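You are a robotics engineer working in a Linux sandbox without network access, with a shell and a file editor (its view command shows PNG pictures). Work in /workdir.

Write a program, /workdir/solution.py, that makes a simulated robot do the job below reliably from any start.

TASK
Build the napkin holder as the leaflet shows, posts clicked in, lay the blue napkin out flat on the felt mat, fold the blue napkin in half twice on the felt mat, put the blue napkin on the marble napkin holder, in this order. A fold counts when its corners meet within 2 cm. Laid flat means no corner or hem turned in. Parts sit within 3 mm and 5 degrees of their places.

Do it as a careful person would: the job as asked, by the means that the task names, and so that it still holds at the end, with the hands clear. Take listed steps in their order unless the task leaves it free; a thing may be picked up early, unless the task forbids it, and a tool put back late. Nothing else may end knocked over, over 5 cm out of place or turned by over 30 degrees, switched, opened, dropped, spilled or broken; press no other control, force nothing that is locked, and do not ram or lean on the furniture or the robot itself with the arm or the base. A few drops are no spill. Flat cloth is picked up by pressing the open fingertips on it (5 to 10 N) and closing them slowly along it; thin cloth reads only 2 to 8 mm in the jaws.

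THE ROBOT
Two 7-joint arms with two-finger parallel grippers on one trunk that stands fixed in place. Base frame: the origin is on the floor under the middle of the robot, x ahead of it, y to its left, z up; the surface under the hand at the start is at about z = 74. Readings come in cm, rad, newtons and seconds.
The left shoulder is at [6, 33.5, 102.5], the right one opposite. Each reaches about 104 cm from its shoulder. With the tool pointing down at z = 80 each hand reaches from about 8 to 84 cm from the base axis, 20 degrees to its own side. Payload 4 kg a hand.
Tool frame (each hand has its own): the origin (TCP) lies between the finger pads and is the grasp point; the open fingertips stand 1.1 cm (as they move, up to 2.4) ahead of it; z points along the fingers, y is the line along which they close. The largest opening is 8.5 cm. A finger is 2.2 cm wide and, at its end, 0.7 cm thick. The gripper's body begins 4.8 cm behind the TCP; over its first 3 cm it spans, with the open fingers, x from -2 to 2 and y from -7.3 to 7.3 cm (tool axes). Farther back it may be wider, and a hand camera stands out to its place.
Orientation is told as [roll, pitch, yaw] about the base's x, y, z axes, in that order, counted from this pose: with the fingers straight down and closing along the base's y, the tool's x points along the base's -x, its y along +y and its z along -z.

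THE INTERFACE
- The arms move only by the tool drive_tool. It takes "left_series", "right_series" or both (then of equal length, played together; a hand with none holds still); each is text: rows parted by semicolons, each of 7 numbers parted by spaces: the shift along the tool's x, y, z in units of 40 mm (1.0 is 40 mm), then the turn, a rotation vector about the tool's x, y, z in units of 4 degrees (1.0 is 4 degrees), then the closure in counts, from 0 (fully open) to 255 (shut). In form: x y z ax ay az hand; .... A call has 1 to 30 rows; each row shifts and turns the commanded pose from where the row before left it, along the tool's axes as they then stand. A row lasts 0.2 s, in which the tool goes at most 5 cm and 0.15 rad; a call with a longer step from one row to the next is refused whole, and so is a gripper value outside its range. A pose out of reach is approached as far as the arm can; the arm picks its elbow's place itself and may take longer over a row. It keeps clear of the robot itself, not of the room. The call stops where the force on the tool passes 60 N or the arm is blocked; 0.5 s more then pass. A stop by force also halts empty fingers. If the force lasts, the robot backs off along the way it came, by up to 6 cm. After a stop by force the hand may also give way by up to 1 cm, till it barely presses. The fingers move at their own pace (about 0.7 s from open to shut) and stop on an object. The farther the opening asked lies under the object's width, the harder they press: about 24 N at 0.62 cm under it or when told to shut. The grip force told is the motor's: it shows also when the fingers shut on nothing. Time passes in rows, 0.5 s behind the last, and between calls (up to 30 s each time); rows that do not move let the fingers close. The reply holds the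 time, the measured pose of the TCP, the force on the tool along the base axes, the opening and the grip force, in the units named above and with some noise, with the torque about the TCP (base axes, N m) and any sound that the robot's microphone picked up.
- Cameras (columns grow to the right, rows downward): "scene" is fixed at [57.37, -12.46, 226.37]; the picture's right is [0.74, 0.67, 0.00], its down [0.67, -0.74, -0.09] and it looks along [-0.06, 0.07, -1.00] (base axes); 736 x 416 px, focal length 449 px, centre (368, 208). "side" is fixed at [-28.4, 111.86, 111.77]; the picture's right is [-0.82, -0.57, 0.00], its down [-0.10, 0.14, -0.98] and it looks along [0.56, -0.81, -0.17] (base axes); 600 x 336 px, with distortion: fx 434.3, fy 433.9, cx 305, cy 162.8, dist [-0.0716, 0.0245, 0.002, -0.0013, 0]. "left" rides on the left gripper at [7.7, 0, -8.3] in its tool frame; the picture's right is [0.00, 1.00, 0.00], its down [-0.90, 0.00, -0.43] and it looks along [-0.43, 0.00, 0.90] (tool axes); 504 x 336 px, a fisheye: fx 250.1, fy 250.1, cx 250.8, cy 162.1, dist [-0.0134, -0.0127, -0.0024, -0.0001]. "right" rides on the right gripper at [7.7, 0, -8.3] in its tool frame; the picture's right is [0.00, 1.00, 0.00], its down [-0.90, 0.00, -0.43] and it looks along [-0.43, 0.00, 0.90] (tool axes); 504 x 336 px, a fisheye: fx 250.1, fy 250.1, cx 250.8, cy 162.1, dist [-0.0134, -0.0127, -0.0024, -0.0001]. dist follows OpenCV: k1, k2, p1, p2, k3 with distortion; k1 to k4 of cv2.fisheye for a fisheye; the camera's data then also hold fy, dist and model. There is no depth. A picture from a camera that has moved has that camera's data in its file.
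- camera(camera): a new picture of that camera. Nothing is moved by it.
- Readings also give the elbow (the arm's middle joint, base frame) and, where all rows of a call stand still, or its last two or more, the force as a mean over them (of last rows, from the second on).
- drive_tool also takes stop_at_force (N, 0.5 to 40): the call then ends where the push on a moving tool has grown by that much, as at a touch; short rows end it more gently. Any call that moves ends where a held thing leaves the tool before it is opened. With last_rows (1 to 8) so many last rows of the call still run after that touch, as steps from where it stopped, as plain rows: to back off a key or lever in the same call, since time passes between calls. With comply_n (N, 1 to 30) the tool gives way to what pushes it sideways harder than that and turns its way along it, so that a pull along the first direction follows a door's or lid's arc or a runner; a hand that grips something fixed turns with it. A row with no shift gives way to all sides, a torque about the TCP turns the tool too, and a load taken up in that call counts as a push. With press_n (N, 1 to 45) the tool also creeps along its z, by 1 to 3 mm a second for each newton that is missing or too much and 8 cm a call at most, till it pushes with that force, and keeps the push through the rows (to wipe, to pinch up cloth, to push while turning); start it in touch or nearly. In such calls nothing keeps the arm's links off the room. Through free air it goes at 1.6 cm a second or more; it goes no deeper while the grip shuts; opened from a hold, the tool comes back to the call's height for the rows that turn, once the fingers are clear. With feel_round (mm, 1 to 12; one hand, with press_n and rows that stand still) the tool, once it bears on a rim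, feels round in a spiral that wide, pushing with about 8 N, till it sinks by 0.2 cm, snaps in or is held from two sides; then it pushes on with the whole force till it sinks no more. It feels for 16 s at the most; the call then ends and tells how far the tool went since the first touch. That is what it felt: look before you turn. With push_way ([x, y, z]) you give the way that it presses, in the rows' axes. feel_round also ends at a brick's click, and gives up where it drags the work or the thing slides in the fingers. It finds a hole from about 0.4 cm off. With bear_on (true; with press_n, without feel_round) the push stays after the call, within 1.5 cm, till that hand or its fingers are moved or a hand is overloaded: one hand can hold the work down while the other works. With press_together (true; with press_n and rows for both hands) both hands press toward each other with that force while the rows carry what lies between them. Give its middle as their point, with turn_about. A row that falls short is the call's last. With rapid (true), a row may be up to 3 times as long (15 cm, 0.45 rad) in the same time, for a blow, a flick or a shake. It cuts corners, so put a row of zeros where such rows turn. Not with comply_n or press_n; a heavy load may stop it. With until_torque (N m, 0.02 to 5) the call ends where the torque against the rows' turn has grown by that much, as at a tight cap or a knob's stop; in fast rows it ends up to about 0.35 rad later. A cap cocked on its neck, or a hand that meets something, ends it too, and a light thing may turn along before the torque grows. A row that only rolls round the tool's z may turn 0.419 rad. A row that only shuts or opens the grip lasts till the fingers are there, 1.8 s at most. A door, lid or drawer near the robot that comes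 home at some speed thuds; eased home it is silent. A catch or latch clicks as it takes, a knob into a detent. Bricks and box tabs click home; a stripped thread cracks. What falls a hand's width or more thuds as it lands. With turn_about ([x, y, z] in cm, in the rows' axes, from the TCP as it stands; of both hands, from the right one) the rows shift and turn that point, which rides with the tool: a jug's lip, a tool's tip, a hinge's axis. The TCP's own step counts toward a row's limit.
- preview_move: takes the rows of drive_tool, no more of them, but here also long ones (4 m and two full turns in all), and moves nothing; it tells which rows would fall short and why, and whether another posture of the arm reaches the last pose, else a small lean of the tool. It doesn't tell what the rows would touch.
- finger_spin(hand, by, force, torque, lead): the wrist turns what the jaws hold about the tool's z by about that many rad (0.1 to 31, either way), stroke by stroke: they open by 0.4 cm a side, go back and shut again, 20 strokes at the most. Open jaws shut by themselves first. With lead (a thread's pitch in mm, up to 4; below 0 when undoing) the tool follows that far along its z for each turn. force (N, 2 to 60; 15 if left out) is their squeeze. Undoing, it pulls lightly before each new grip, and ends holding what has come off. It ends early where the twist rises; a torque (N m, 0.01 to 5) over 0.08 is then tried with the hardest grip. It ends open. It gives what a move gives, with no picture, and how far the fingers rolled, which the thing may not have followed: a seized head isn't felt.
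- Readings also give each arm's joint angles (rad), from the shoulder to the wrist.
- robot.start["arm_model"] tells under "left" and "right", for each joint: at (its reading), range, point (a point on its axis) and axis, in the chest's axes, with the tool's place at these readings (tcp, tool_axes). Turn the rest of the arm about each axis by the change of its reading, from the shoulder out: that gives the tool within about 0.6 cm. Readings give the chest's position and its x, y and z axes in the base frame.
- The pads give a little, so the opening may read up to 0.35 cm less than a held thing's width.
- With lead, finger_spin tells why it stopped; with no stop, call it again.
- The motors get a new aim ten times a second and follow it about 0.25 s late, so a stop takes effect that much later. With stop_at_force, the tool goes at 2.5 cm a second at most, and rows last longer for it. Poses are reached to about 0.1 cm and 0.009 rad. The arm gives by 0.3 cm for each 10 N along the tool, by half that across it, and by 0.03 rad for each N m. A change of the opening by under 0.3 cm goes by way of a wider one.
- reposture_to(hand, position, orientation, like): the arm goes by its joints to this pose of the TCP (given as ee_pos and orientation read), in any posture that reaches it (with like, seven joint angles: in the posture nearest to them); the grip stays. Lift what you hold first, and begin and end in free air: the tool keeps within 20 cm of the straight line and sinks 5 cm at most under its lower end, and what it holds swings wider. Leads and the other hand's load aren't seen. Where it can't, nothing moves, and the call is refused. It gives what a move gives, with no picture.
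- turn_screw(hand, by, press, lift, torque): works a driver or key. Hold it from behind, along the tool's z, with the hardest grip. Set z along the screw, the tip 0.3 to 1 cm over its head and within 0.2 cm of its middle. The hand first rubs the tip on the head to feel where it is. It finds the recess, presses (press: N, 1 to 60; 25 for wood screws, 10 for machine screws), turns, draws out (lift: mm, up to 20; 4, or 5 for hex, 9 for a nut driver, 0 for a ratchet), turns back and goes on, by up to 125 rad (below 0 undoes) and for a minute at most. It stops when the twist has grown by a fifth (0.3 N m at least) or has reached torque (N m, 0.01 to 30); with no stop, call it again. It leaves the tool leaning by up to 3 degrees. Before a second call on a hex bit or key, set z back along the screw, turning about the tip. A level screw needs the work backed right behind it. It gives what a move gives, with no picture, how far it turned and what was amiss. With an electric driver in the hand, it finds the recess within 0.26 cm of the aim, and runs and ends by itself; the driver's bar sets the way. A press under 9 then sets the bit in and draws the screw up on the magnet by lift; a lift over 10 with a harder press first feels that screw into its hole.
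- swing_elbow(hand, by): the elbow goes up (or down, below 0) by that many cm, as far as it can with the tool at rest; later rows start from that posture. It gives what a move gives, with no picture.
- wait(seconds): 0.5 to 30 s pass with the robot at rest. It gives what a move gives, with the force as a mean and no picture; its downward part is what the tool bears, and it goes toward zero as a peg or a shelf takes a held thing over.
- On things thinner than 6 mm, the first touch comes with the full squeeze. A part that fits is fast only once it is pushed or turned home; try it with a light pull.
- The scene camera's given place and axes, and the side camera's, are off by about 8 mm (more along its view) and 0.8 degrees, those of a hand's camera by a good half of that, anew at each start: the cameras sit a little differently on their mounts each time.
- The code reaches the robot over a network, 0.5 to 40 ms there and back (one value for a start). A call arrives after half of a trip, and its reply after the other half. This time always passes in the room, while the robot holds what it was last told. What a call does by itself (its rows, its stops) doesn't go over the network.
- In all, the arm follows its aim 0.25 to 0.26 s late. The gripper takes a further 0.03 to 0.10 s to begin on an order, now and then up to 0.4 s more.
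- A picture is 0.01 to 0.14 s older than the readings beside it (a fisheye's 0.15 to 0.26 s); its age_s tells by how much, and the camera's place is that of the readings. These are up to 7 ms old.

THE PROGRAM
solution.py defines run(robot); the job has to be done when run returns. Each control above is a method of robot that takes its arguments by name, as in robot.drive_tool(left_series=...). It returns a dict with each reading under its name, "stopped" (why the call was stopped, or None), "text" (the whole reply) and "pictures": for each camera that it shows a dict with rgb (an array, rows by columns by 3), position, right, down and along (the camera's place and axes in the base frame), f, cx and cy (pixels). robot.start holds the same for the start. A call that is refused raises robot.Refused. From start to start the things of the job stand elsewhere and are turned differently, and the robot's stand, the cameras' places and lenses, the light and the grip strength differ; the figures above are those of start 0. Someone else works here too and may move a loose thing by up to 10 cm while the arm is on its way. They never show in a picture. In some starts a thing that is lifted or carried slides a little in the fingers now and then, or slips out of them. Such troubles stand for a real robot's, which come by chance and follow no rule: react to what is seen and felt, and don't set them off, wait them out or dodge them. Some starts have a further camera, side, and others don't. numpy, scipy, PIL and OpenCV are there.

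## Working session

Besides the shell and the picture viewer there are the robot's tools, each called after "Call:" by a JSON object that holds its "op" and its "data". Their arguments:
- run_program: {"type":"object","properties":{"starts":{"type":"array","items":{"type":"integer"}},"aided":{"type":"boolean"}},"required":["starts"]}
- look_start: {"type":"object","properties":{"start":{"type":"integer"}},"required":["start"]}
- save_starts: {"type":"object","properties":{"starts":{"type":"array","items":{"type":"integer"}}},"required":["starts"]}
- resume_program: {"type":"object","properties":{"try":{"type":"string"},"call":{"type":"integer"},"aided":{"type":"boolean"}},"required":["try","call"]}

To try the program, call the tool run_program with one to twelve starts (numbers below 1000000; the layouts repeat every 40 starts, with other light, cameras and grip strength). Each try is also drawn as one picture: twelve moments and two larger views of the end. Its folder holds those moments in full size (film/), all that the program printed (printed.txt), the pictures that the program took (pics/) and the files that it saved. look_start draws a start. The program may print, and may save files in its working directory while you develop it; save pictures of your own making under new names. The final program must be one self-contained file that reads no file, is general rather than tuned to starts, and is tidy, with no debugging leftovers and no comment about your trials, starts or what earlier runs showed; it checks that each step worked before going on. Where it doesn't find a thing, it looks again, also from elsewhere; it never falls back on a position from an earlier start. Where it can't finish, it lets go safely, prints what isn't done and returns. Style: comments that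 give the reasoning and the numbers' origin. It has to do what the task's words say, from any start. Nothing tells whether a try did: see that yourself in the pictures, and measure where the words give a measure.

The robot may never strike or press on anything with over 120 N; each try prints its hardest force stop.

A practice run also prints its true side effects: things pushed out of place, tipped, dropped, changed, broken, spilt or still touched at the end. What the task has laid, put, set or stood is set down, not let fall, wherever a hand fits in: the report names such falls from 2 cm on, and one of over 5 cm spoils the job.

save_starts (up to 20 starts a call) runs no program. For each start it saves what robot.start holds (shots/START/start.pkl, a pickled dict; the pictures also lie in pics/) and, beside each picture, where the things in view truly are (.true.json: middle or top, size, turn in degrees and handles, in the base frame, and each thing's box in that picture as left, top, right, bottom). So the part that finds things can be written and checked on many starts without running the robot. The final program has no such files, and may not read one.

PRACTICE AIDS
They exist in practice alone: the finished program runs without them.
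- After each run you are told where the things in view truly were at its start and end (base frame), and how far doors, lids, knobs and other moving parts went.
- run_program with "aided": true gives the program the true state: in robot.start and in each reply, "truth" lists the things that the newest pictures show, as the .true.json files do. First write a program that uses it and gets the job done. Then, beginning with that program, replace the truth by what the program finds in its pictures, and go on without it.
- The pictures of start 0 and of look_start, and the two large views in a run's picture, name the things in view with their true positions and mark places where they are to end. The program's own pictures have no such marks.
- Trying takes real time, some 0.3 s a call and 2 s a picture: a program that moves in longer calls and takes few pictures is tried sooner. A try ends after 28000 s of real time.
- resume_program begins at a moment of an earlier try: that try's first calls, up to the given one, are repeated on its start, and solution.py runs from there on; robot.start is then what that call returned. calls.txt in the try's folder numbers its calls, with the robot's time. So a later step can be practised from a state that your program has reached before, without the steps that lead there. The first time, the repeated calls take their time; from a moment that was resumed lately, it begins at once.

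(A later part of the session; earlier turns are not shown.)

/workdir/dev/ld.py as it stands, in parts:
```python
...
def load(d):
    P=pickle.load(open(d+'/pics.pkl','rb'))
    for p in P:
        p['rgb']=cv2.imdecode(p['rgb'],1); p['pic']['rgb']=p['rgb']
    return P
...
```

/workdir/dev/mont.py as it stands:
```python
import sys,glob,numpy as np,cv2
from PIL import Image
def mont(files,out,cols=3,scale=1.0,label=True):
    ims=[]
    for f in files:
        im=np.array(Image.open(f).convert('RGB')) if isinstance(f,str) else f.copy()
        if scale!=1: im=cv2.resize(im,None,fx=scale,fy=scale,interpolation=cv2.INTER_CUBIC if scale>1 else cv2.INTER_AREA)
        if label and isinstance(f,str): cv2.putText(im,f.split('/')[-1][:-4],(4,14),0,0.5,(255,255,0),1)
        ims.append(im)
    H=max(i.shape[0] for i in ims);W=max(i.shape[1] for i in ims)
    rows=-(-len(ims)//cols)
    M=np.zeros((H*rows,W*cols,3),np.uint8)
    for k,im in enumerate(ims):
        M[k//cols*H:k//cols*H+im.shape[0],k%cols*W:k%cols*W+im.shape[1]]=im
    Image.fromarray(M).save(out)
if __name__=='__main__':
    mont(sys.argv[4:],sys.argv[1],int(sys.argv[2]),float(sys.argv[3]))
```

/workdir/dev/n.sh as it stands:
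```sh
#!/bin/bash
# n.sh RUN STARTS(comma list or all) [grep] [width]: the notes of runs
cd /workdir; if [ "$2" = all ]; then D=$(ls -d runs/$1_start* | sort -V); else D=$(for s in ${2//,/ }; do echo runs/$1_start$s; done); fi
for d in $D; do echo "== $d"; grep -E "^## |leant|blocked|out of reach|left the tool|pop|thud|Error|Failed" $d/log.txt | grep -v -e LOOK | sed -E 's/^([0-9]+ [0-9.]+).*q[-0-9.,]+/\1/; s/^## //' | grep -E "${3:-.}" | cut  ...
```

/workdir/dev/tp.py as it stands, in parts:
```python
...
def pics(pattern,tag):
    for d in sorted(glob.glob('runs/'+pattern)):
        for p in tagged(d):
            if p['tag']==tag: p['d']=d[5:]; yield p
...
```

```bash
cd /workdir; cat src/10_head.py src/25_cloth_motion.py
```

```text
"""Build the napkin holder, lay the napkin flat, fold it twice and put it on the holder.

Lengths are in cm and angles in rad, in the robot's base frame, unless a name says otherwise.
"""
import itertools
import math
import re
from collections import namedtuple
from functools import cached_property

import cv2
import numpy as np
from scipy import ndimage
from scipy.optimize import least_squares, minimize
from scipy.spatial.transform import Rotation

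HANDS = ("left", "right")
UP = np.array([0.0, 0.0, 1.0])
DEG = math.pi / 180

TABLE_Z = 74.0
MAT_Z = 74.5


class Failed(Exception):
    """A step cannot be finished."""


def unit(v):
    v = np.asarray(v, float)
    return v / max(np.linalg.norm(v), 1e-9)


def norm(v):
    return float(np.linalg.norm(v))


def wrap(angle, period=2 * math.pi):
    return (angle + period / 2) % period - period / 2


def heading(v):
    return math.atan2(v[1], v[0])


def way(angle):
    return np.array([math.cos(angle), math.sin(angle)])


def left_of(v):
    return np.array([-v[1], v[0]])


def at(xy, z):
    return np.array([xy[0], xy[1], z], float)


def turn(vector):
    return Rotation.from_rotvec(vector).as_matrix()


def turn_between(a, b):
    """The rotation vector, in base axes, that takes orientation a to b."""
    return Rotation.from_matrix(b @ a.T).as_rotvec()


class Frame:
    """A place and a heading on the table."""

    def __init__(self, middle, yaw=0.0):
        self.middle, self.yaw = np.array(middle[:2], float), yaw
        self.ahead, self.left = way(yaw), left_of(way(yaw))

    def place(self, ahead, left):
        return self.middle + self.ahead * ahead + self.left * left

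    def local(self, xy):
        return (np.asarray(xy)[..., :2] - self.middle) @ np.array([self.ahead, self.left]).T


def tilt(axes, toward, angle):
    """The same tool with its fingers leaning by a further angle toward a level direction."""
    return turn(-at(left_of(toward), 0) * angle) @ axes


def easy(hand, position, side):
    """Tool axes for `side`, leaning from or toward the shoulder as little as the arm's range allows."""
    options = [tool(side, lean * DEG, outward(hand, position)) for lean in sorted(range(-30, 91, 5), key=abs)]
    return min(options, key=lambda axes: strain(hand, *tips(position, axes)))


def level(hand, position, side):
    """The same with the closing line kept level, as both fingertips must bear on flat cloth."""
    options = [tool(side, lean * DEG) for lean in sorted(range(-35, 36, 5), key=abs)]
    return min(options, key=lambda axes: strain(hand, *tips(position, axes)))


def tips(position, axes, *grip):
    """The goal that puts the shut fingertips at a position."""
    return (position - 2.45 * axes[:, 2], axes, *grip)
```

```bash
cd /workdir; ls -lt --time-style=+%H:%M . | head -12; ls -d */ | tr '\n' ' '; ls -lt --time-style=+%H:%M tries 2>/dev/null | head -30; cat dev/B.sh; ls dev; cat dev/m2.py
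```

```text
total 172
drwxr-xr-x   2 agent agent   4096 15:49 dev
drwxr-xr-x 187 agent agent   4096 15:06 runs
-rw-r--r--   1 agent agent 131036 15:05 solution.py
drwxr-xr-x   2 agent agent   4096 14:28 src_084
drwxr-xr-x   4 agent agent   4096 14:25 tmp
drwxr-xr-x   2 agent agent   4096 13:17 src_082
drwxr-xr-x   2 agent agent   4096 07:44 src_074
drwxr-xr-x   2 agent agent   4096 05:58 src
drwxr-xr-x   2 agent agent   4096 19:39 __pycache__
drwxr-xr-x  28 agent agent   4096 19:10 shots
drwxr-xr-x   2 agent agent   4096 19:05 pics
__pycache__/ dev/ pics/ runs/ shots/ src/ src_074/ src_082/ src_084/ start0/ tmp/ #!/bin/bash
cd /workdir; cat src/[1-8]*.py dev/spy.py dev/$1.py > solution.py; python -c "import solution"
B.sh
F.sh
R.sh
X.sh
_x.py
ap.py
b.sh
base0.py
c0.py
c1.py
c10.py
c11.py
c12.py
c13.py
c14.py
c15.py
c16.py
c17.py
c18.py
c19.py
c2.py
c20.py
c21.py
c22.py
c23.py
c24.py
c25.py
c26.py
c3.py
c4.py
c5.py
c6.py
c7.py
c8.py
c9.py
e1.py
e2.py
f2.sh
fl.sh
inner.py
ld.py
lg.sh
m1.py
m10.py
m11.py
m12.py
m13.py
m14.py
m15.py
m16.py
m17.py
m18.py
m2.py
m3.py
m4.py
m5.py
m6.py
m7.py
m8.py
m9.py
mock.py
mont.py
n.sh
ov.py
spy.py
sum.py
t2.py
t3.py
t_cal.py
t_hand.py
t_head.py
t_parts.py
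tp.py
v.sh
v1.py
vz.sh

LIMIT=1300; WALL=2500; DETAIL=1
def main(robot): real_run(robot); note('END',robot.n)
```

```bash
cd /workdir; dev/n.sh 086 all 'BUILT|FLAT [0-9]|DOWN2|OFF2|HELP|SHUT|STAGE|DOWN3|PUT' 170 | head -130
```

```text
== runs/086_start0
== runs/086_start1
BUILT 239 305.10
FLAT 321 454.10
SHUT 0.20 0.21 T[[47.4, -16.3, 77.2], [50.3, -14.7, 74.6], [47.8, 17.0, 74.6], [47.7, 16.8, 74.8]] 0.4 gaps[0.3, 4.2, 31.6, 31.8, 33.2, 33.4]
DOWN2 355 4.80 25.00 T[[47.3, 14.2, 77.5], [49.6, 12.0, 75.4], [47.8, 16.9, 74.6], [48.2, 17.5, 74.8]] 0.26 gaps[0.7, 3.8, 4.0, 4.4, 5.3, 5.7]
OFF2 T[[47.7, 16.6, 74.7], [49.2, 14.1, 75.9], [47.8, 16.9, 74.6], [48.2, 17.6, 74.8]] 0.26 gaps[0.3, 0.8, 1.1, 3.2, 3.4, 3.8]
HELP T[[47.7, 17.1, 74.8], [48.2, 16.6, 75.6], [47.8, 16.9, 74.6], [48.2, 17.6, 74.8]] 0.24 gaps[0.3, 0.7, 0.8, 1.1, 1.1, 1.3]
SHUT 0.35 0.34 T[[47.7, 17.3, 74.8], [48.1, 16.8, 75.6], [47.7, 17.0, 74.6], [48.1, 17.8, 74.8]] 0.2 gaps[0.4, 0.6, 0.9, 1.0, 1.1, 1.3]
STAGE T[[49.6, -17.5, 86.1], [50.1, -15.0, 86.6], [50.0, -18.8, 86.3], [49.4, -18.3, 86.1]] 0.06 gaps[0.8, 0.8, 1.4, 2.6, 3.4, 3.8]
STAGE T[[36.7, -35.2, 65.1], [37.9, -36.4, 65.6], [36.2, -34.8, 65.8], [36.3, -35.0, 65.0]] 0.07 gaps[0.5, 0.8, 0.9, 1.8, 2.2, 2.3]
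STAGE T[[48.9, -31.6, 75.8], [49.0, -31.7, 75.7], [48.9, -30.9, 76.0], [48.9, -31.1, 75.8]] 0.2 gaps[0.2, 0.3, 0.5, 0.6, 0.7, 0.9]
DOWN3 416 T[[48.9, -31.6, 75.8], [49.0, -31.7, 75.7], [48.9, -30.9, 76.0], [48.9, -31.1, 75.8]] 0.2 gaps[0.2, 0.3, 0.5, 0.6, 0.7, 0.9]
PUT [-0.35, -0.05] 0.00
== runs/086_start2
BUILT 251 307.50
FLAT 399 561.90
SHUT 0.24 0.17 T[[48.0, 16.2, 74.6], [50.0, -15.9, 74.5], [48.1, -17.4, 76.7], [47.8, 16.3, 74.7]] 0.39 gaps[0.2, 3.3, 32.2, 32.3, 33.7, 33.8]
DOWN2 431 4.80 25.00 T[[47.9, 15.8, 74.6], [48.9, 11.7, 75.7], [47.6, 13.5, 78.0], [47.7, 15.8, 74.7]] 0.26 gaps[0.2, 3.2, 4.0, 4.1, 4.4, 4.4]
OFF2 T[[47.9, 15.8, 74.6], [48.5, 13.0, 75.8], [48.0, 15.7, 75.1], [47.6, 15.8, 74.7]] 0.26 gaps[0.3, 0.5, 0.6, 2.8, 3.1, 3.1]
HELP T[[47.9, 15.8, 74.6], [47.5, 14.8, 75.9], [47.8, 16.0, 75.1], [47.6, 15.8, 74.7]] 0.24 gaps[0.3, 0.5, 0.5, 1.5, 1.6, 1.7]
SHUT 0.93 0.36 T[[47.8, 15.8, 74.6], [47.6, 15.4, 75.9], [47.9, 16.5, 75.1], [47.6, 16.2, 74.7]] 0.2 gaps[0.5, 0.6, 0.9, 1.4, 1.4, 1.4]
STAGE T[[51.2, -15.8, 86.6], [51.1, -10.6, 87.4], [52.0, -13.6, 85.8], [50.8, -15.3, 85.9]] 0.06 gaps[0.9, 2.1, 2.5, 3.5, 4.9, 5.3]
STAGE T[[36.5, -34.5, 65.9], [39.4, -36.3, 65.7], [36.8, -35.8, 64.9], [36.3, -34.5, 65.2]] 0.07 gaps[0.7, 1.4, 1.7, 2.8, 3.4, 3.6]
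STAGE T[[49.1, -31.6, 75.9], [48.9, -31.4, 75.7], [48.6, -32.3, 75.7], [48.6, -31.9, 75.9]] 0.2 gaps[0.3, 0.4, 0.6, 0.6, 0.9, 0.9]
DOWN3 492 T[[49.1, -31.6, 75.9], [48.9, -31.4, 75.7], [48.6, -32.3, 75.7], [48.6, -31.9, 75.9]] 0.2 gaps[0.3, 0.4, 0.6, 0.6, 0.9, 0.9]
PUT [-0.22, -0.09] 3.10
== runs/086_start3
BUILT 239 307.40
FLAT 414 611.70
SHUT 0.36 0.21 T[[44.3, -12.0, 76.8], [45.5, -10.2, 74.6], [43.3, 21.8, 74.6], [43.2, 21.9, 74.7]] 0.41 gaps[0.2, 3.1, 32.1, 32.2, 33.9, 34.0]
DOWN2 444 4.80 25.00 T[[43.1, 19.2, 77.7], [44.6, 17.4, 75.4], [43.3, 21.7, 74.6], [43.2, 21.8, 74.7]] 0.26 gaps[0.2, 3.3, 4.0, 4.0, 4.6, 4.7]
OFF2 T[[43.5, 21.8, 75.0], [44.0, 19.1, 75.9], [43.3, 21.7, 74.6], [43.3, 21.9, 74.7]] 0.26 gaps[0.2, 0.4, 0.5, 2.9, 3.0, 3.1]
HELP T[[43.3, 22.0, 75.0], [42.5, 21.3, 76.1], [43.3, 21.7, 74.6], [43.3, 22.0, 74.7]] 0.24 gaps[0.3, 0.3, 0.5, 1.5, 1.7, 1.8]
SHUT 0.40 0.31 T[[43.3, 22.0, 75.0], [42.5, 21.3, 76.1], [43.3, 21.7, 74.6], [43.3, 22.0, 74.7]] 0.19 gaps[0.3, 0.3, 0.5, 1.5, 1.7, 1.8]
STAGE T[[36.8, -11.0, 86.3], [36.6, -6.9, 87.0], [36.8, -13.6, 86.1], [37.0, -13.1, 85.9]] 0.07 gaps[0.6, 2.1, 2.6, 4.2, 6.3, 6.8]
STAGE T[[20.2, -30.9, 65.7], [24.1, -31.5, 65.9], [18.5, -29.3, 66.0], [18.7, -29.8, 65.7]] 0.09 gaps[0.6, 1.9, 2.4, 4.0, 5.7, 6.0]
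STAGE T[[34.5, -28.0, 75.7], [34.6, -26.4, 75.7], [34.2, -27.7, 75.9], [34.2, -28.0, 75.8]] 0.19 gaps[0.3, 0.3, 0.5, 1.4, 1.6, 1.7]
DOWN3 503 T[[34.5, -28.0, 75.7], [34.6, -26.4, 75.7], [34.2, -27.7, 75.9], [34.2, -28.0, 75.8]] 0.19 gaps[0.3, 0.3, 0.5, 1.4, 1.6, 1.7]
PUT [0.43, -0.77] 3.73
PUT [0.43, -0.77] 3.73
PUT [5.86, 18.38] 0.00
== runs/086_start5
BUILT 250 317.10
FLAT 357 520.90
SHUT 0.22 0.20 T[[43.3, -15.8, 77.0], [43.2, 16.5, 74.7], [43.1, 16.5, 74.6], [44.8, -16.0, 75.6]] 0.39 gaps[0.1, 2.1, 32.4, 32.4, 32.6, 32.6]
DOWN2 387 4.80 25.00 T[[42.9, 13.9, 77.4], [43.0, 16.2, 74.7], [42.9, 16.2, 74.6], [43.6, 12.9, 76.0]] 0.26 gaps[0.1, 1.9, 3.5, 3.6, 3.6, 3.7]
OFF2 T[[43.0, 15.9, 74.8], [43.0, 16.2, 74.7], [42.9, 16.2, 74.6], [42.8, 13.7, 74.9]] 0.26 gaps[0.1, 0.3, 0.4, 2.2, 2.5, 2.5]
HELP T[[42.9, 16.2, 74.7], [43.0, 16.4, 74.6], [42.9, 16.2, 74.6], [42.9, 15.0, 74.9]] 0.24 gaps[0.1, 0.2, 0.2, 1.2, 1.2, 1.4]
SHUT 0.15 0.27 T[[42.9, 16.5, 74.7], [43.1, 16.6, 74.6], [43.0, 16.4, 74.6], [43.0, 15.4, 74.9]] 0.19 gaps[0.2, 0.2, 0.2, 1.0, 1.1, 1.2]
STAGE T[[49.0, -17.9, 85.3], [50.1, -18.4, 85.0], [49.9, -18.6, 85.1], [47.8, -14.5, 86.4]] 0.06 gaps[0.3, 1.2, 1.2, 3.8, 4.7, 4.8]
STAGE T[[31.5, -33.8, 65.4], [30.5, -35.3, 65.3], [30.4, -35.1, 65.3], [33.5, -33.3, 66.0]] 0.07 gaps[0.2, 1.7, 1.8, 2.1, 3.7, 3.7]
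STAGE T[[45.7, -32.4, 75.8], [45.2, -32.9, 75.9], [45.0, -32.9, 76.0], [46.0, -32.5, 75.7]] 0.21 gaps[0.2, 0.3, 0.7, 0.9, 0.9, 1.1]
DOWN3 445 T[[45.7, -32.4, 75.8], [45.2, -32.9, 75.9], [45.0, -32.9, 76.0], [46.0, -32.5, 75.7]] 0.21 gaps[0.2, 0.3, 0.7, 0.9, 0.9, 1.1]
PUT [-0.61, -0.75] 5.09
== runs/086_start7
BUILT 305 401.30
== runs/086_start11
BUILT 301 384.40
FLAT 519 781.90
SHUT 0.21 0.19 T[[44.2, -17.7, 76.9], [45.8, -16.0, 75.2], [43.2, 15.9, 74.6], [43.0, 15.9, 74.6]] 0.4 gaps[0.2, 2.9, 32.0, 32.0, 33.7, 33.7]
DOWN2 549 4.80 25.00 T[[42.2, 14.0, 77.4], [44.1, 12.1, 76.2], [43.2, 15.8, 74.6], [43.0, 15.9, 74.6]] 0.26 gaps[0.2, 2.9, 3.5, 3.5, 4.1, 4.3]
OFF2 T[[42.6, 16.1, 75.1], [43.3, 14.8, 76.3], [43.2, 15.8, 74.6], [42.9, 15.9, 74.6]] 0.26 gaps[0.3, 0.6, 0.8, 1.9, 2.0, 2.1]
HELP T[[42.6, 16.3, 75.0], [43.0, 15.7, 76.1], [43.2, 15.8, 74.6], [42.9, 15.9, 74.6]] 0.24 gaps[0.3, 0.6, 0.9, 1.3, 1.5, 1.5]
SHUT 0.34 0.30 T[[42.6, 16.5, 75.0], [42.9, 16.0, 76.1], [43.2, 15.9, 74.6], [42.9, 16.2, 74.6]] 0.19 gaps[0.4, 0.6, 0.9, 1.2, 1.5, 1.5]
STAGE T[[35.2, -17.2, 86.0], [35.6, -15.0, 86.7], [37.3, -20.6, 87.1], [36.8, -19.3, 86.3]] 0.07 gaps[1.6, 2.3, 2.7, 4.1, 4.5, 5.9]
STAGE T[[21.7, -33.5, 65.8], [22.5, -34.3, 66.4], [18.8, -32.5, 67.2], [19.3, -33.7, 66.1]] 0.08 gaps[1.3, 1.7, 2.4, 3.3, 3.4, 4.2]
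STAGE T[[34.0, -31.1, 75.7], [34.1, -33.9, 75.7], [33.9, -31.5, 76.5], [33.9, -31.7, 76.3]] 0.21 gaps[0.3, 0.9, 0.9, 2.3, 2.5, 2.8]
DOWN3 608 T[[34.0, -31.1, 75.7], [34.1, -33.9, 75.7], [33.9, -31.5, 76.5], [33.9, -31.7, 76.3]] 0.21 gaps[0.3, 0.9, 0.9, 2.3, 2.5, 2.8]
PUT [-0.71, -0.2] 1.27
PUT [-0.67, -0.2] 1.27
PUT [5.07, 19.19] -0.00
== runs/086_start12
BUILT 272 361.10
FLAT 446 665.50
SHUT 0.32 0.20 T[[47.5, 11.3, 74.6], [50.5, -20.3, 75.8], [48.8, -22.4, 77.0], [47.4, 11.4, 74.7]] 0.39 gaps[0.2, 3.0, 31.8, 31.9, 33.8, 33.9]
DOWN2 477 4.80 25.00 T[[47.5, 11.3, 74.6], [49.0, 7.4, 76.4], [47.6, 8.9, 78.2], [47.5, 11.6, 74.7]] 0.25 gaps[0.3, 2.7, 4.3, 4.4, 4.5, 4.8]
OFF2 T[[47.5, 11.3, 74.6], [48.5, 7.7, 75.0], [48.1, 11.9, 74.9], [47.4, 11.6, 74.7]] 0.25 gaps[0.3, 0.8, 0.9, 3.8, 4.1, 4.2]
HELP T[[47.5, 11.3, 74.6], [48.2, 12.1, 74.8], [48.1, 12.0, 74.7], [47.4, 11.5, 74.7]] 0.23 gaps[0.2, 0.2, 0.9, 0.9, 1.0, 1.1]
SHUT 0.36 0.33 T[[47.5, 11.5, 74.6], [48.1, 12.4, 74.7], [48.0, 12.3, 74.7], [47.4, 11.8, 74.7]] 0.19 gaps[0.1, 0.3, 0.8, 0.9, 0.9, 1.1]
STAGE T[[52.3, -24.2, 85.8], [50.7, -19.1, 86.1], [53.1, -22.0, 85.1], [52.0, -23.5, 85.5]] 0.07 gaps[0.8, 1.9, 2.4, 3.9, 4.6, 5.4]
STAGE T[[36.0, -39.5, 65.6], [39.5, -41.1, 65.0], [35.6, -41.2, 64.8], [35.7, -40.1, 64.9]] 0.07 gaps[1.0, 1.1, 1.9, 3.9, 3.9, 3.9]
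STAGE T[[48.5, -37.5, 76.0], [48.5, -39.6, 75.7], [48.6, -40.1, 76.0], [48.7, -39.1, 75.7]] 0.19 gaps[0.5, 0.6, 1.0, 1.6, 2.1, 2.6]
DOWN3 538 T[[48.5, -37.5, 76.0], [48.5, -39.6, 75.7], [48.6, -40.1, 76.0], [48.7, -39.1, 75.7]] 0.19 gaps[0.5, 0.6, 1.0, 1.6, 2.1, 2.6]
PUT [-1.79, -0.96] -1.27
PUT [-1.72, -0.98] -1.22
PUT [-1.63, -0.26] 0.00
PUT None None
== runs/086_start15
BUILT 317 420.60
FLAT 399 561.10
SHUT 0.21 0.20 T[[46.0, -15.0, 77.8], [46.0, -15.1, 74.6], [43.4, 17.1, 74.6], [43.3, 16.5, 74.6]] 0.38 gaps[0.6, 3.2, 31.7, 31.8, 32.3, 32.4]
DOWN2 432 4.80 25.00 T[[44.9, 13.9, 78.7], [44.4, 12.6, 75.4], [43.4, 17.0, 74.6], [43.3, 16.6, 74.6]] 0.24 gaps[0.4, 3.6, 4.2, 4.6, 5.2, 5.4]
OFF2 T[[44.0, 18.0, 75.5], [44.0, 15.2, 76.6], [43.4, 17.0, 74.6], [43.4, 17.0, 74.6]] 0.25 gaps[0.0, 1.5, 1.5, 2.8, 2.8, 3.0]
HELP T[[43.7, 19.1, 75.1], [43.1, 17.7, 75.6], [43.4, 17.0, 74.6], [43.4, 17.0, 74.7]] 0.25 gaps[0.1, 1.2, 1.3, 1.6, 2.2, 2.2]
SHUT 0.19 0.24 T[[43.6, 19.3, 75.2], [43.0, 17.9, 75.5], [43.4, 17.1, 74.6], [43.3, 17.1, 74.7]] 0.2 gaps[0.1, 1.2, 1.3, 1.6, 2.3, 2.3]
STAGE T[[40.6, -17.3, 84.4], [39.2, -11.9, 86.5], [42.9, -20.5, 85.9], [40.8, -19.3, 86.4]] 0.08 gaps[2.5, 2.8, 4.2, 6.0, 7.6, 9.4]
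STAGE T[[28.3, -32.5, 63.9], [31.2, -33.8, 65.7], [25.2, -31.8, 66.0], [27.3, -31.8, 65.9]] 0.08 gaps[2.1, 2.3, 3.7, 3.8, 4.4, 6.3]
STAGE T[[36.8, -31.7, 75.7], [38.6, -34.1, 75.7], [38.2, -31.4, 75.8], [38.5, -31.4, 75.7]] 0.21 gaps[0.3, 1.4, 1.7, 2.7, 2.7, 3.0]
DOWN3 491 T[[36.8, -31.7, 75.7], [38.6, -34.1, 75.7], [38.2, -31.4, 75.8], [38.5, -31.4, 75.7]] 0.21 gaps[0.3, 1.4, 1.7, 2.7, 2.7, 3.0]
PUT [-1.27, 0.33] 4.45
== runs/086_start16
BUILT 241 306.90
FLAT 409 607.70
FLAT 454 681.90
SHUT 0.21 0.18 T[[43.1, 16.4, 75.0], [43.1, 16.2, 75.1], [43.3, -16.6, 76.8], [45.6, -17.3, 75.3]] 0.4 gaps[0.2, 2.8, 32.8, 33.0, 33.6, 33.8]
DOWN2 484 4.80 25.00 T[[43.1, 16.4, 75.0], [43.1, 16.3, 75.1], [42.3, 14.6, 77.3], [42.6, 13.0, 76.0]] 0.26 gaps[0.1, 2.1, 2.9, 3.0, 3.5, 3.6]
OFF2 T[[43.1, 16.4, 74.8], [43.1, 16.3, 74.9], [42.4, 16.1, 74.7], [42.2, 14.2, 75.3]] 0.26 gaps[0.1, 0.8, 0.8, 2.0, 2.3, 2.4]
HELP T[[43.1, 16.4, 74.6], [43.1, 16.3, 74.7], [42.3, 16.1, 74.6], [42.5, 15.6, 75.3]] 0.24 gaps[0.1, 0.8, 0.9, 0.9, 1.1, 1.2]
SHUT 0.27 0.30 T[[43.1, 16.5, 74.6], [43.1, 16.4, 74.7], [42.3, 16.2, 74.6], [42.5, 15.7, 75.3]] 0.19 gaps[0.1, 0.8, 0.9, 0.9, 1.1, 1.2]
STAGE T[[45.1, -18.8, 86.8], [44.8, -19.0, 86.1], [44.7, -16.4, 85.9], [45.2, -15.0, 86.1]] 0.07 gaps[0.8, 1.5, 2.6, 2.6, 3.9, 4.0]
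STAGE T[[29.8, -32.9, 66.8], [29.8, -32.5, 65.8], [31.3, -33.8, 65.3], [32.2, -34.4, 65.4]] 0.08 gaps[1.1, 1.1, 2.0, 2.3, 3.1, 3.2]
STAGE T[[44.0, -30.8, 75.9], [43.9, -31.0, 75.8], [44.2, -31.1, 75.8], [44.3, -31.3, 75.7]] 0.2 gaps[0.2, 0.2, 0.3, 0.4, 0.5, 0.6]
DOWN3 543 T[[44.0, -30.8, 75.9], [43.9, -31.0, 75.8], [44.2, -31.1, 75.8], [44.3, -31.3, 75.7]] 0.2 gaps[0.2, 0.2, 0.3, 0.4, 0.5, 0.6]
PUT [-0.27, 0.1] 0.00
== runs/086_start18
BUILT 267 344.00
FLAT 457 682.30
SHUT 0.37 0.22 T[[44.3, 11.5, 74.7], [45.7, -19.9, 77.3], [44.1, -21.8, 77.1], [43.9, 12.1, 74.6]] 0.39 gaps[0.7, 2.5, 31.5, 32.2, 33.4, 34.0]
DOWN2 487 4.80 25.00 T[[44.3, 11.5, 74.7], [45.6, 8.7, 77.8], [44.2, 9.6, 78.2], [44.0, 12.1, 74.6]] 0.25 gaps[0.7, 1.7, 4.0, 4.4, 4.4, 4.9]
OFF2 T[[44.3, 11.6, 74.6], [45.1, 12.4, 75.0], [45.3, 13.4, 75.2], [43.9, 12.2, 74.6]] 0.25 gaps[0.7, 1.0, 1.2, 1.3, 1.9, 2.1]
HELP T[[44.3, 11.6, 74.6], [44.2, 13.6, 74.5], [45.5, 13.8, 74.9], [43.9, 12.5, 74.6]] 0.24 gaps[1.0, 1.1, 1.4, 2.0, 2.1, 2.5]
SHUT 0.24 0.31 T[[44.3, 11.8, 74.6], [44.2, 13.9, 74.5], [45.5, 14.2, 74.8], [43.9, 12.7, 74.6]] 0.19 gaps[1.0, 1.2, 1.4, 2.1, 2.2, 2.7]
STAGE T[[47.3, -23.1, 87.0], [50.3, -15.1, 86.1], [49.3, -22.3, 84.3], [47.0, -21.8, 86.2]] 0.07 gaps[1.6, 3.0, 3.5, 7.5, 7.5, 8.6]
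STAGE T[[29.0, -39.5, 67.4], [33.9, -41.5, 65.6], [28.5, -41.5, 64.6], [29.8, -39.3, 66.4]] 0.09 gaps[1.3, 3.1, 3.5, 4.7, 5.5, 5.6]
STAGE T[[46.1, -36.5, 77.0], [45.6, -41.1, 75.7], [43.8, -37.4, 75.7], [45.5, -36.9, 76.2]] 0.19 gaps[1.1, 1.8, 2.8, 4.1, 4.2, 4.8]
DOWN3 547 T[[46.1, -36.5, 77.0], [45.6, -41.1, 75.7], [43.8, -37.4, 75.7], [45.5, -36.9, 76.2]] 0.19 gaps[1.1, 1.8, 2.8, 4.1, 4.2, 4.8]
PUT [1.0, 0.02] 0.00
PUT [1.0, 0.02] 0.00
PUT [1.15, -0.13] 1.21
```

```bash
cd /workdir; nproc; ls -ltd --time-style=+%d_%H:%M runs/* | awk '{print $6,$7}' | grep -v -E '086|084|082|074' | head -24; ls runs/086_start11 | head -20; ls runs/086_start11/pics | tail -5; cat dev/spy.py | head -90
```

```text
2
23_15:04 runs/085_start12
23_15:04 runs/085_start3
23_15:04 runs/085_start1
23_15:04 runs/085_start2
23_13:07 runs/083_start7
23_10:34 runs/081_start11
23_10:31 runs/080_start11
23_09:57 runs/079_start11
23_09:37 runs/078_start15
23_09:34 runs/077_start15
23_09:05 runs/076_start15
23_09:00 runs/076_start13
23_08:58 runs/076_start23
23_08:57 runs/076_start17
23_08:57 runs/076_start20
23_08:57 runs/076_start18
23_08:55 runs/076_start19
23_08:54 runs/076_start22
23_08:54 runs/076_start16
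23_08:53 runs/076_start14
23_08:30 runs/075_start6
23_08:30 runs/075_start12
23_08:30 runs/075_start8
23_08:29 runs/075_start9
calls.txt
film
film.png
log.txt
pics
pics.pkl
printed.txt
solution.py
713_left.png
728_right.json
728_right.png
731_right.json
731_right.png

# ---- development only ----
import time, pickle, json, sys
real_run=run; LIMIT=1e9; WALL=1e9
class TimeUp(BaseException): pass
class Spy:
    def __init__(s, robot):
        s.r=robot; s.start=robot.start; s.Refused=robot.Refused; s.f=open('log.txt','w'); s.n=0; s.pics=[]; s.keep={}; s.truth=robot.start.get('truth'); s.t0=time.time(); s.state=robot.start
        global SPY; SPY=s
    def note(s,*a):
        s.f.write('## '+' '.join(str(np.round(x,2).tolist()) if isinstance(x,np.ndarray) else ('%.2f'%x if isinstance(x,float) else str(x)) for x in a)+'\n'); s.f.flush()
    def __getattr__(s, name):
        fn=getattr(s.r,name)
        def call(**kw):
            t=time.time(); s.n+=1
            try: r=fn(**kw)
            except s.Refused as e:
                s.note('REFUSED',name,e); raise
            if 'truth' in r: s.truth=r['truth']
            if name=='camera':
                p=dict(r['pictures'][kw['camera']]); p.pop('rgb')
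                s.pics.append(dict(n=s.n,cam=kw['camera'],pic=p,state={k:v for k,v in s.state.items() if k not in('pictures','text','truth','arm_model')},truth=r.get('truth'),keep=dict(s.keep),rgb=cv2.imencode('.png',r['pictures'][kw['camera']]['rgb'])[1]))
                nap=[t for t in r.get('truth',[]) if t['name']=='blue napkin']
                s.f.write('%d pic#%d %s %s\n'%(s.n,len(s.pics)-1,kw['camera'],(nap[0]['own_corners'],nap[0]['lies_open']) if nap else ''))
            elif 'clock' in r:
                s.state=r
                hs=[h for h in HANDS if h+'_series' in kw or kw.get('hand')==h] or HANDS
                o={k:v for k,v in kw.items() if 'series' not in k and k not in('hand','position','orientation','like')}
                extra=[l for l in r['text'].split('\n') if not l.startswith(('clock','left_','right_','chest','left joints','right joints'))]
                s.f.write('%d %.1f (%.0f) %s %s'%(s.n,r['clock'],time.time()-s.t0,name[:5],o or ''))
                for h in hs:
                    q=r[h+'_joint angles']
                    s.f.write(' | %s %s %s F%s o%.2f/%.0f e%.0f,%.0f q%.1f,%.1f,%.1f,%.1f'%(h[0].upper(),r[h+'_ee_pos'],np.round(np.degrees(r[h+'_orientation']),1).tolist(),r[h+'_ft_force'],r[h+'_opening'],r[h+'_grasp_force'],r[h+'_elbow'][1],r[h+'_elbow'][2],q[2],q[4],q[5],q[6]))
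                s.f.write(' '+' / '.join(extra).replace('the force on the tool changed by as much as was asked','FORCE').split('; the commanded')[0][:170]+'\n')
            s.f.flush()
            if r.get('clock',0)>LIMIT or time.time()-s.t0>WALL: raise TimeUp()
            return r
        return call
    def things(s,name): return [t for t in s.truth if t['name']==name]
    def done(s):
        pickle.dump(s.pics,open('pics.pkl','wb'))
def note(*a): SPY.note(*a)
def run(robot):
    s=Spy(robot)
    try: main(s)
    except TimeUp: s.note('TIMEUP'); print('time up')
    except Exception:
        import traceback; s.note(traceback.format_exc()); print(traceback.format_exc()[-600:])
    finally: s.done()

def truth(name,key='centre',near=None):
    T=[t[key] for t in (SPY.truth or []) if t['name']==name]
    if near is not None and T: T=min(T,key=lambda c:norm(np.array(c[:2])-near[:2]))
    return 'T%s'%T

def napkin():
    T=[t for t in (SPY.truth or []) if t['name']=='blue napkin']
    return 'T%s %s'%(np.round(T[0]['own_corners'],1).tolist(),T[0]['lies_open']) if T else 'T-'

def _nap():
    T=[t for t in (SPY.truth or []) if t['name']=='blue napkin']
    return np.array(T[0]['own_corners']) if T else None
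def corner_off(xy):
    C=_nap()
    return 'T-' if C is None else 'off%s'%np.sort(np.linalg.norm(C[:,:2]-xy[:2],axis=1))[:2].round(1).tolist()
def fold_gaps():
    C=_nap()
    if C is None: return 'T-'
    return 'gaps%s'%sorted(round(norm(a-b),1) for a,b in itertools.combinations(C,2))
DETAIL=0
def gaps_now(pics=0):
    if not DETAIL: return ''
    if pics:
        for h in HANDS: SPY.camera(camera=h)
    SPY.camera(camera='scene')
    return napkin()+' '+fold_gaps()
```

```bash
cd /workdir; cat src/20_motion.py | sed -n 60,236p; grep -n "def move_to_middle" -A42 src/50_holder.py
```

```text
    return heading(np.asarray(position[:2]) - SHOULDER[hand][:2])


def grip_for(opening):
    """Closure counts for an opening in cm (measured with empty fingers)."""
    return int(round(np.interp(opening, [0.0, 0.4, 1.8, 4.52, 8.5], [255, 240, 200, 120, 0])))


class Arms:
    """Drives the hands to poses given in the base frame."""

    def __init__(self, robot):
        self.robot = robot
        self.state = robot.start
        self.aim = {hand: self.pose(hand) for hand in HANDS}
        self.grip = {hand: grip_for(self.opening(hand)) if self.opening(hand) > 1.6 else 255 for hand in HANDS}

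    def pose(self, hand):
        axes = Rotation.from_euler("xyz", self.state[hand + "_orientation"]).as_matrix() @ FINGERS_DOWN
        return np.array(self.state[hand + "_ee_pos"], float), axes

    def position(self, hand):
        return self.pose(hand)[0]

    def opening(self, hand):
        return self.state[hand + "_opening"]

    def force(self, hand):
        return np.array(self.state[hand + "_ft_force"], float)

    def play(self, paths, still_held=None, **options):
        """Run rows through the poses {hand: [(position, axes, grip), ...]}; True if not stopped.

        Cloth that settles in the jaws can pass for a lost load. The rows go on if `still_held` says so.
        """
        series = {}
        for hand, path in paths.items():
            position, axes = self.aim[hand]
            series[hand] = []
            for new_position, new_axes, grip in path:
                shift = axes.T @ (new_position - position) / 4.0
                spin = axes.T @ turn_between(axes, new_axes) / (4 * DEG)
                series[hand].append(" ".join("%.4f" % v for v in (*shift, *spin)) + " %d" % grip)
                position, axes = new_position, new_axes
        count = len(next(iter(series.values())))
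        for first in range(0, count, 30):
            last = min(first + 30, count)
            self.state = self.robot.drive_tool(
                **{hand + "_series": ";".join(rows[first:last]) for hand, rows in series.items()}, **options)
            for hand, path in paths.items():
                self.aim[hand], self.grip[hand] = path[last - 1][:2], path[last - 1][2]
            # The robot keeps its commanded pose from call to call, but moves it at a stop, while it
            # presses and where a row falls short. The measured pose and the arm's give then tell it.
            moved = self.state["stopped"] or "press_n" in options or "out of reach" in self.state["text"]
            for hand in paths:
                position, axes = self.pose(hand)
                force = axes.T @ self.force(hand)
                if norm(force) > 3:
                    position = position - axes @ (force * GIVE)
                off = norm(position - self.aim[hand][0]) > 0.3 or norm(turn_between(axes, self.aim[hand][1])) > 0.02
                if moved or (off and norm(force) < 4):
                    self.aim[hand] = (position, axes)
            if self.state["stopped"]:
                lost = re.search(r"in row (\d+).*left the tool", self.state["text"])
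                if not (lost and still_held and still_held()):
                    return False
                row = first + int(lost.group(1)) - 1
                return self.play({hand: path[row:] for hand, path in paths.items()}, still_held if row else None, **options)
        return True

    def line(self, hand, start, goal):
        """A pose as a function of 0..1 on a straight way, and its length, swing and roll.

        The hand rolls the way round that keeps the last joint off its ends.
        """
        (p, a), (q, b) = start, goal
        cross = np.cross(a[:, 2], b[:, 2])
        swing = unit(cross) * math.atan2(norm(cross), a[:, 2] @ b[:, 2])
        rest = (turn(swing) @ a).T @ b
        roll = math.atan2(rest[1, 0], rest[0, 0])

        def pose(s, roll):
            return p + (q - p) * s, turn(swing * s) @ a @ turn(UP * roll * s)

        def wound(roll):
            twist = np.unwrap([arm_shape(hand, *pose(s, roll))[2] for s in np.linspace(0, 1, 17)])
            if start is self.aim[hand]:
                joint = self.state[hand + "_joint angles"][6] * (1 if hand == "right" else -1)
                twist += 2 * math.pi * round((joint - twist[0]) / (2 * math.pi))
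            return max(abs(twist[-1]), 175 * DEG) + 0.01 * abs(roll)

        if abs(roll) > 0.1:
            roll = min(roll, roll - math.copysign(2 * math.pi, roll), key=wound)
        return (lambda s: pose(s, roll)), norm(q - p), norm(swing), abs(roll)

    def move(self, goals, speed=20.0, rest=0, **options):
        """Move straight to {hand: (position, axes[, grip])}; a list of such goals is a way through them.

        None keeps a value. The speed is in cm/s; `rest` rows that stand still are added.
        """
        goals = goals if isinstance(goals, list) else [goals]
        paths = {hand: [] for hand in goals[0]}
        poses = {hand: self.aim[hand] for hand in paths}
        grips = {hand: self.grip[hand] for hand in paths}
        for goal in goals:
            lines, count = {}, 1
            for hand, (position, axes, *grip) in goal.items():
                end = (poses[hand][0] if position is None else np.array(position, float),
                       poses[hand][1] if axes is None else axes)
                lines[hand], length, swing, roll = self.line(hand, poses[hand], end)
                rows = max(length / min(speed * 0.2, ROW_SHIFT), math.hypot(swing, roll) / ROW_TURN)
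                count = max(count, math.ceil(rows - 1e-6))
                poses[hand], grips[hand] = end, grip[0] if grip else grips[hand]
            for hand, pose in lines.items():
                paths[hand] += [(*pose(k / count), grips[hand]) for k in range(1, count + 1)]
        return self.play({hand: path + path[-1:] * rest for hand, path in paths.items()}, **options)

    def go(self, hand, position=None, axes=None, grip=None, **options):
        return self.move({hand: (position, axes) if grip is None else (position, axes, grip)}, **options)

    def shift(self, hand, by, **options):
        return self.go(hand, self.aim[hand][0] + by, **options)

    def settle(self, hand, position, axes, speed=10.0):
        """Go to a pose and take out most of the 1 mm and half degree that the joints' play leaves."""
        if not self.go(hand, position, axes, speed=speed):
            return False
        for _ in range(3):
            now, now_axes = self.pose(hand)
            error, twist = position - now, turn_between(now_axes, axes)
            if norm(error[:2]) < 0.07 and abs(error[2]) < 0.15 and norm(twist) < 0.005:
                break
            aim, aim_axes = self.aim[hand]
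            self.go(hand, aim + 0.6 * error, turn(0.6 * twist) @ aim_axes)
        return True

    def tool_pose(self, hand, angles):
        """Forward kinematics from the arm model in the start readings."""
        model = self.robot.start["arm_model"][hand]
        position, axes = np.array(model["tcp"], float), np.array(model["tool_axes"], float).T
        for k in reversed(range(7)):
            swing, point = turn(unit(model["axis"][k]) * (angles[k] - model["at"][k])), np.array(model["point"][k])
            position, axes = point + swing @ (position - point), swing @ axes
        return position + self.state["chest position"], axes

    def straighten(self, hand, swivel, within=0.15):
        """Set the arm's third joint, which swings the elbow, while the tool stays where it is.

        Rows leave that joint nearly as it is, so the posture then holds for the moves that follow.
        A wrist that has bent through straight to its other side is turned back as well.
        """
        angles = np.array(self.state[hand + "_joint angles"], float)
        if angles[5] < 0:
            angles[4:] = angles[4] + math.pi, -angles[5], angles[6] + math.pi
        elif abs(angles[2] - swivel) < within:
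            return
        position, axes = self.pose(hand)

        def miss(q, third):
            p, a = self.tool_pose(hand, q)
            return np.r_[p - position, 30 * turn_between(a, axes), 30 * (q[2] - third)]

        for third in np.linspace(angles[2], swivel, 5)[1:]:
            angles = least_squares(miss, angles, args=(third,)).x
        try:
            self.state = self.robot.reposture_to(
                hand=hand, position=self.state[hand + "_ee_pos"], orientation=self.state[hand + "_orientation"],
                like=[float(wrap(q)) for q in angles])
        except self.robot.Refused:
            self.state = self.robot.swing_elbow(hand=hand, by=20)
        self.aim[hand] = self.pose(hand)

    def heard(self, sound):
        return any(line.startswith("heard") and sound in line for line in self.state["text"].split("\n"))

    def wait(self, seconds):
        self.state = self.robot.wait(seconds=seconds)
163:    def move_to_middle(self, post):
164-        """Lay a lying post in the marble's middle with its head to the left. Returns where it should be then."""
165-        bench, arms, holder = self.bench, self.arms, self.bench.holder
166-        goal, floor, obstacles = Frame(holder.middle, holder.yaw + math.pi / 2), bench.floor(post.middle), self.obstacles()
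167-
168-        def grip(post, quarter, lean, off):
169-            """Place, axes and opening. With the camera along the post the jaws take its shaft, else its ends."""
170-            side = post.yaw + quarter * math.pi / 2
171-            return post.middle + way(side) * off * (0.6 if quarter % 2 else 2.0), tool(side, lean), 8.5 if quarter % 2 else 2.6
172-
173-        def cost(option):
174-            (xy, axes, opening), (end, end_axes, _) = grip(post, *option), grip(goal, *option)
175-            position = at(xy - tip_ahead(opening) * axes[:2, 2], floor + below_tcp(axes, opening))
176-            return (5 * clash(position, axes, opening, obstacles) + strain(HAND, position, axes)
177-                    + strain(HAND, *tips(at(end, MARBLE_Z), end_axes)) + option[1] + 0.2 * abs(option[2])
178-                    + 0.8 * (option[0] % 2) + 2 * self.misses(post.middle).count(option[0] % 2 == 1))
179-
180-        options = list(itertools.product(range(4), (0, 15 * DEG, 35 * DEG), (0, -1, 1)))
181-        rough, side = post, post.yaw + min(options, key=cost)[0] // 2 * math.pi
182-        post = self.look_closely(post, side, 0)
183-        if not post:
184-            self.missed.append((rough.middle, False))
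185-            return None
186-        option = min(options, key=cost)
187-        note('GRIP', option, cost(option))  # DEV
188-        xy, axes, opening = grip(post, *option)
189-        self.missed.append((post.middle, opening > 8))
190-        self.touch_down(xy, floor, axes, opening)
191-        self.shut(0.5 if opening > 8 else 0.12)  # wide jaws reach further as they close
192-        start = arms.position(HAND)
193-        way_there = np.linspace(post.middle, goal.middle, 12)
194-        crowded = any(norm(xy - holder.place(*corner * SOCKET_OFF)) < 7.5 for xy in way_there for corner in self.seated)
195-        rise = 0.5 if floor == MARBLE_Z else (OVER_POSTS_Z if crowded else SOCKET_Z + 0.6) - floor
196-        there = start + at(goal.middle - post.middle, rise)
197-        if not (self.holds(6.8 if opening > 8 else 0.9) and arms.shift(HAND, UP * rise, speed=2.5, stop_at_force=8)
198-                and arms.go(HAND, there, speed=2.5, stop_at_force=8)):
199-            self.set_down()
200-            return None
201-        spin = turn(UP * (goal.yaw - post.yaw))
202-        arms.go(HAND, at(goal.middle, MARBLE_Z + 0.5) + spin @ (start - at(post.middle, floor)), spin @ axes, speed=5)
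203-        self.set_down()
204-        self.missed.pop()
205-        return goal
```

```bash
cd /workdir; cat dev/ld.py | head -30; cat > dev/c27.py <<'E'
import pickle,cv2,numpy as np,re
rows=[]
for s in (1,16,5,11,15,18):
    P=pickle.load(open(f'runs/086_start{s}/pics.pkl','rb'))
    n=int(re.search(r'## DOWN3 (\d+)',open(f'runs/086_start{s}/log.txt').read()).group(1))
    sel=[p for p in P if p['n']<=n+3]
    down=[p for p in sel if p['cam']=='right'][-1]
    sc=[p for p in sel if p['cam']=='scene'][-4:-1]
    ims=[]
    for p in sc:
        im=cv2.imdecode(p['rgb'],1)[...,::-1]; c=p['pic']; T=np.array(p['state']['right_ee_pos'])-[0,0,8]-np.array(c['position'])
        u=c['cx']+c['f']*(T@c['right'])/(T@c['along']); v=c['cy']+c['f']*(T@c['down'])/(T@c['along'])
        ims.append(cv2.resize(cv2.getRectSubPix(np.ascontiguousarray(im),(100,100),(float(u),float(v))),(252,252),interpolation=cv2.INTER_CUBIC))
    ims.append(cv2.resize(cv2.imdecode(down['rgb'],1)[...,::-1],(378,252)))
    r=np.ascontiguousarray(np.hstack(ims)); cv2.putText(r,str(s),(5,22),0,0.8,(0,0,255),2); rows.append(r)
cv2.imwrite('tmp/h.png',np.vstack(rows))
E
python dev/c27.py; ls runs/086_start11/film
```

```text
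import pickle,cv2,glob,sys,numpy as np
sys.path.insert(0,'/workdir/dev')
from mont import mont
def load(d):
    P=pickle.load(open(d+'/pics.pkl','rb'))
    for p in P:
        p['rgb']=cv2.imdecode(p['rgb'],1); p['pic']['rgb']=p['rgb']
    return P
def show(d,ns,out='tmp/a.png',cols=3,scale=1,crop=None):
    P=load(d); ims=[]
    for p in P:
        if ns is None or p['n'] in ns:
            im=p['rgb'].copy()
            if crop: im=im[crop[1]:crop[3],crop[0]:crop[2]]
            if im.shape[1]>504: im=cv2.resize(im,(504,int(im.shape[0]*504/im.shape[1])),interpolation=cv2.INTER_AREA)
            im=cv2.resize(im,None,fx=scale,fy=scale,interpolation=cv2.INTER_CUBIC if scale>=1 else cv2.INTER_AREA)
            cv2.putText(im,'%d %s'%(p['n'],p['cam']),(4,14),0,0.5,(255,255,0),1); ims.append(im)
    mont(ims,out,cols)
def tags(d):
    T={}
    for l in open(d+'/log.txt'):
        if l.startswith('## LOOK'):
            w=l.split(); T[int(w[-1])]='_'.join(w[2:-1])
    return T
def tagged(d):
    T=tags(d); P=load(d)
    for p in P: p['tag']=T.get(p['n'],'')
    return P
def sheet(dirs,want,out='tmp/a.png',scale=0.62,cols=None):
    ims=[]
00_0s.png
01_51s.png
02_105s.png
03_187s.png
04_301s.png
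05_470s.png
06_651s.png
07_764s.png
08_842s.png
09_910s.png
10_937s.png
11_1107s.png
```

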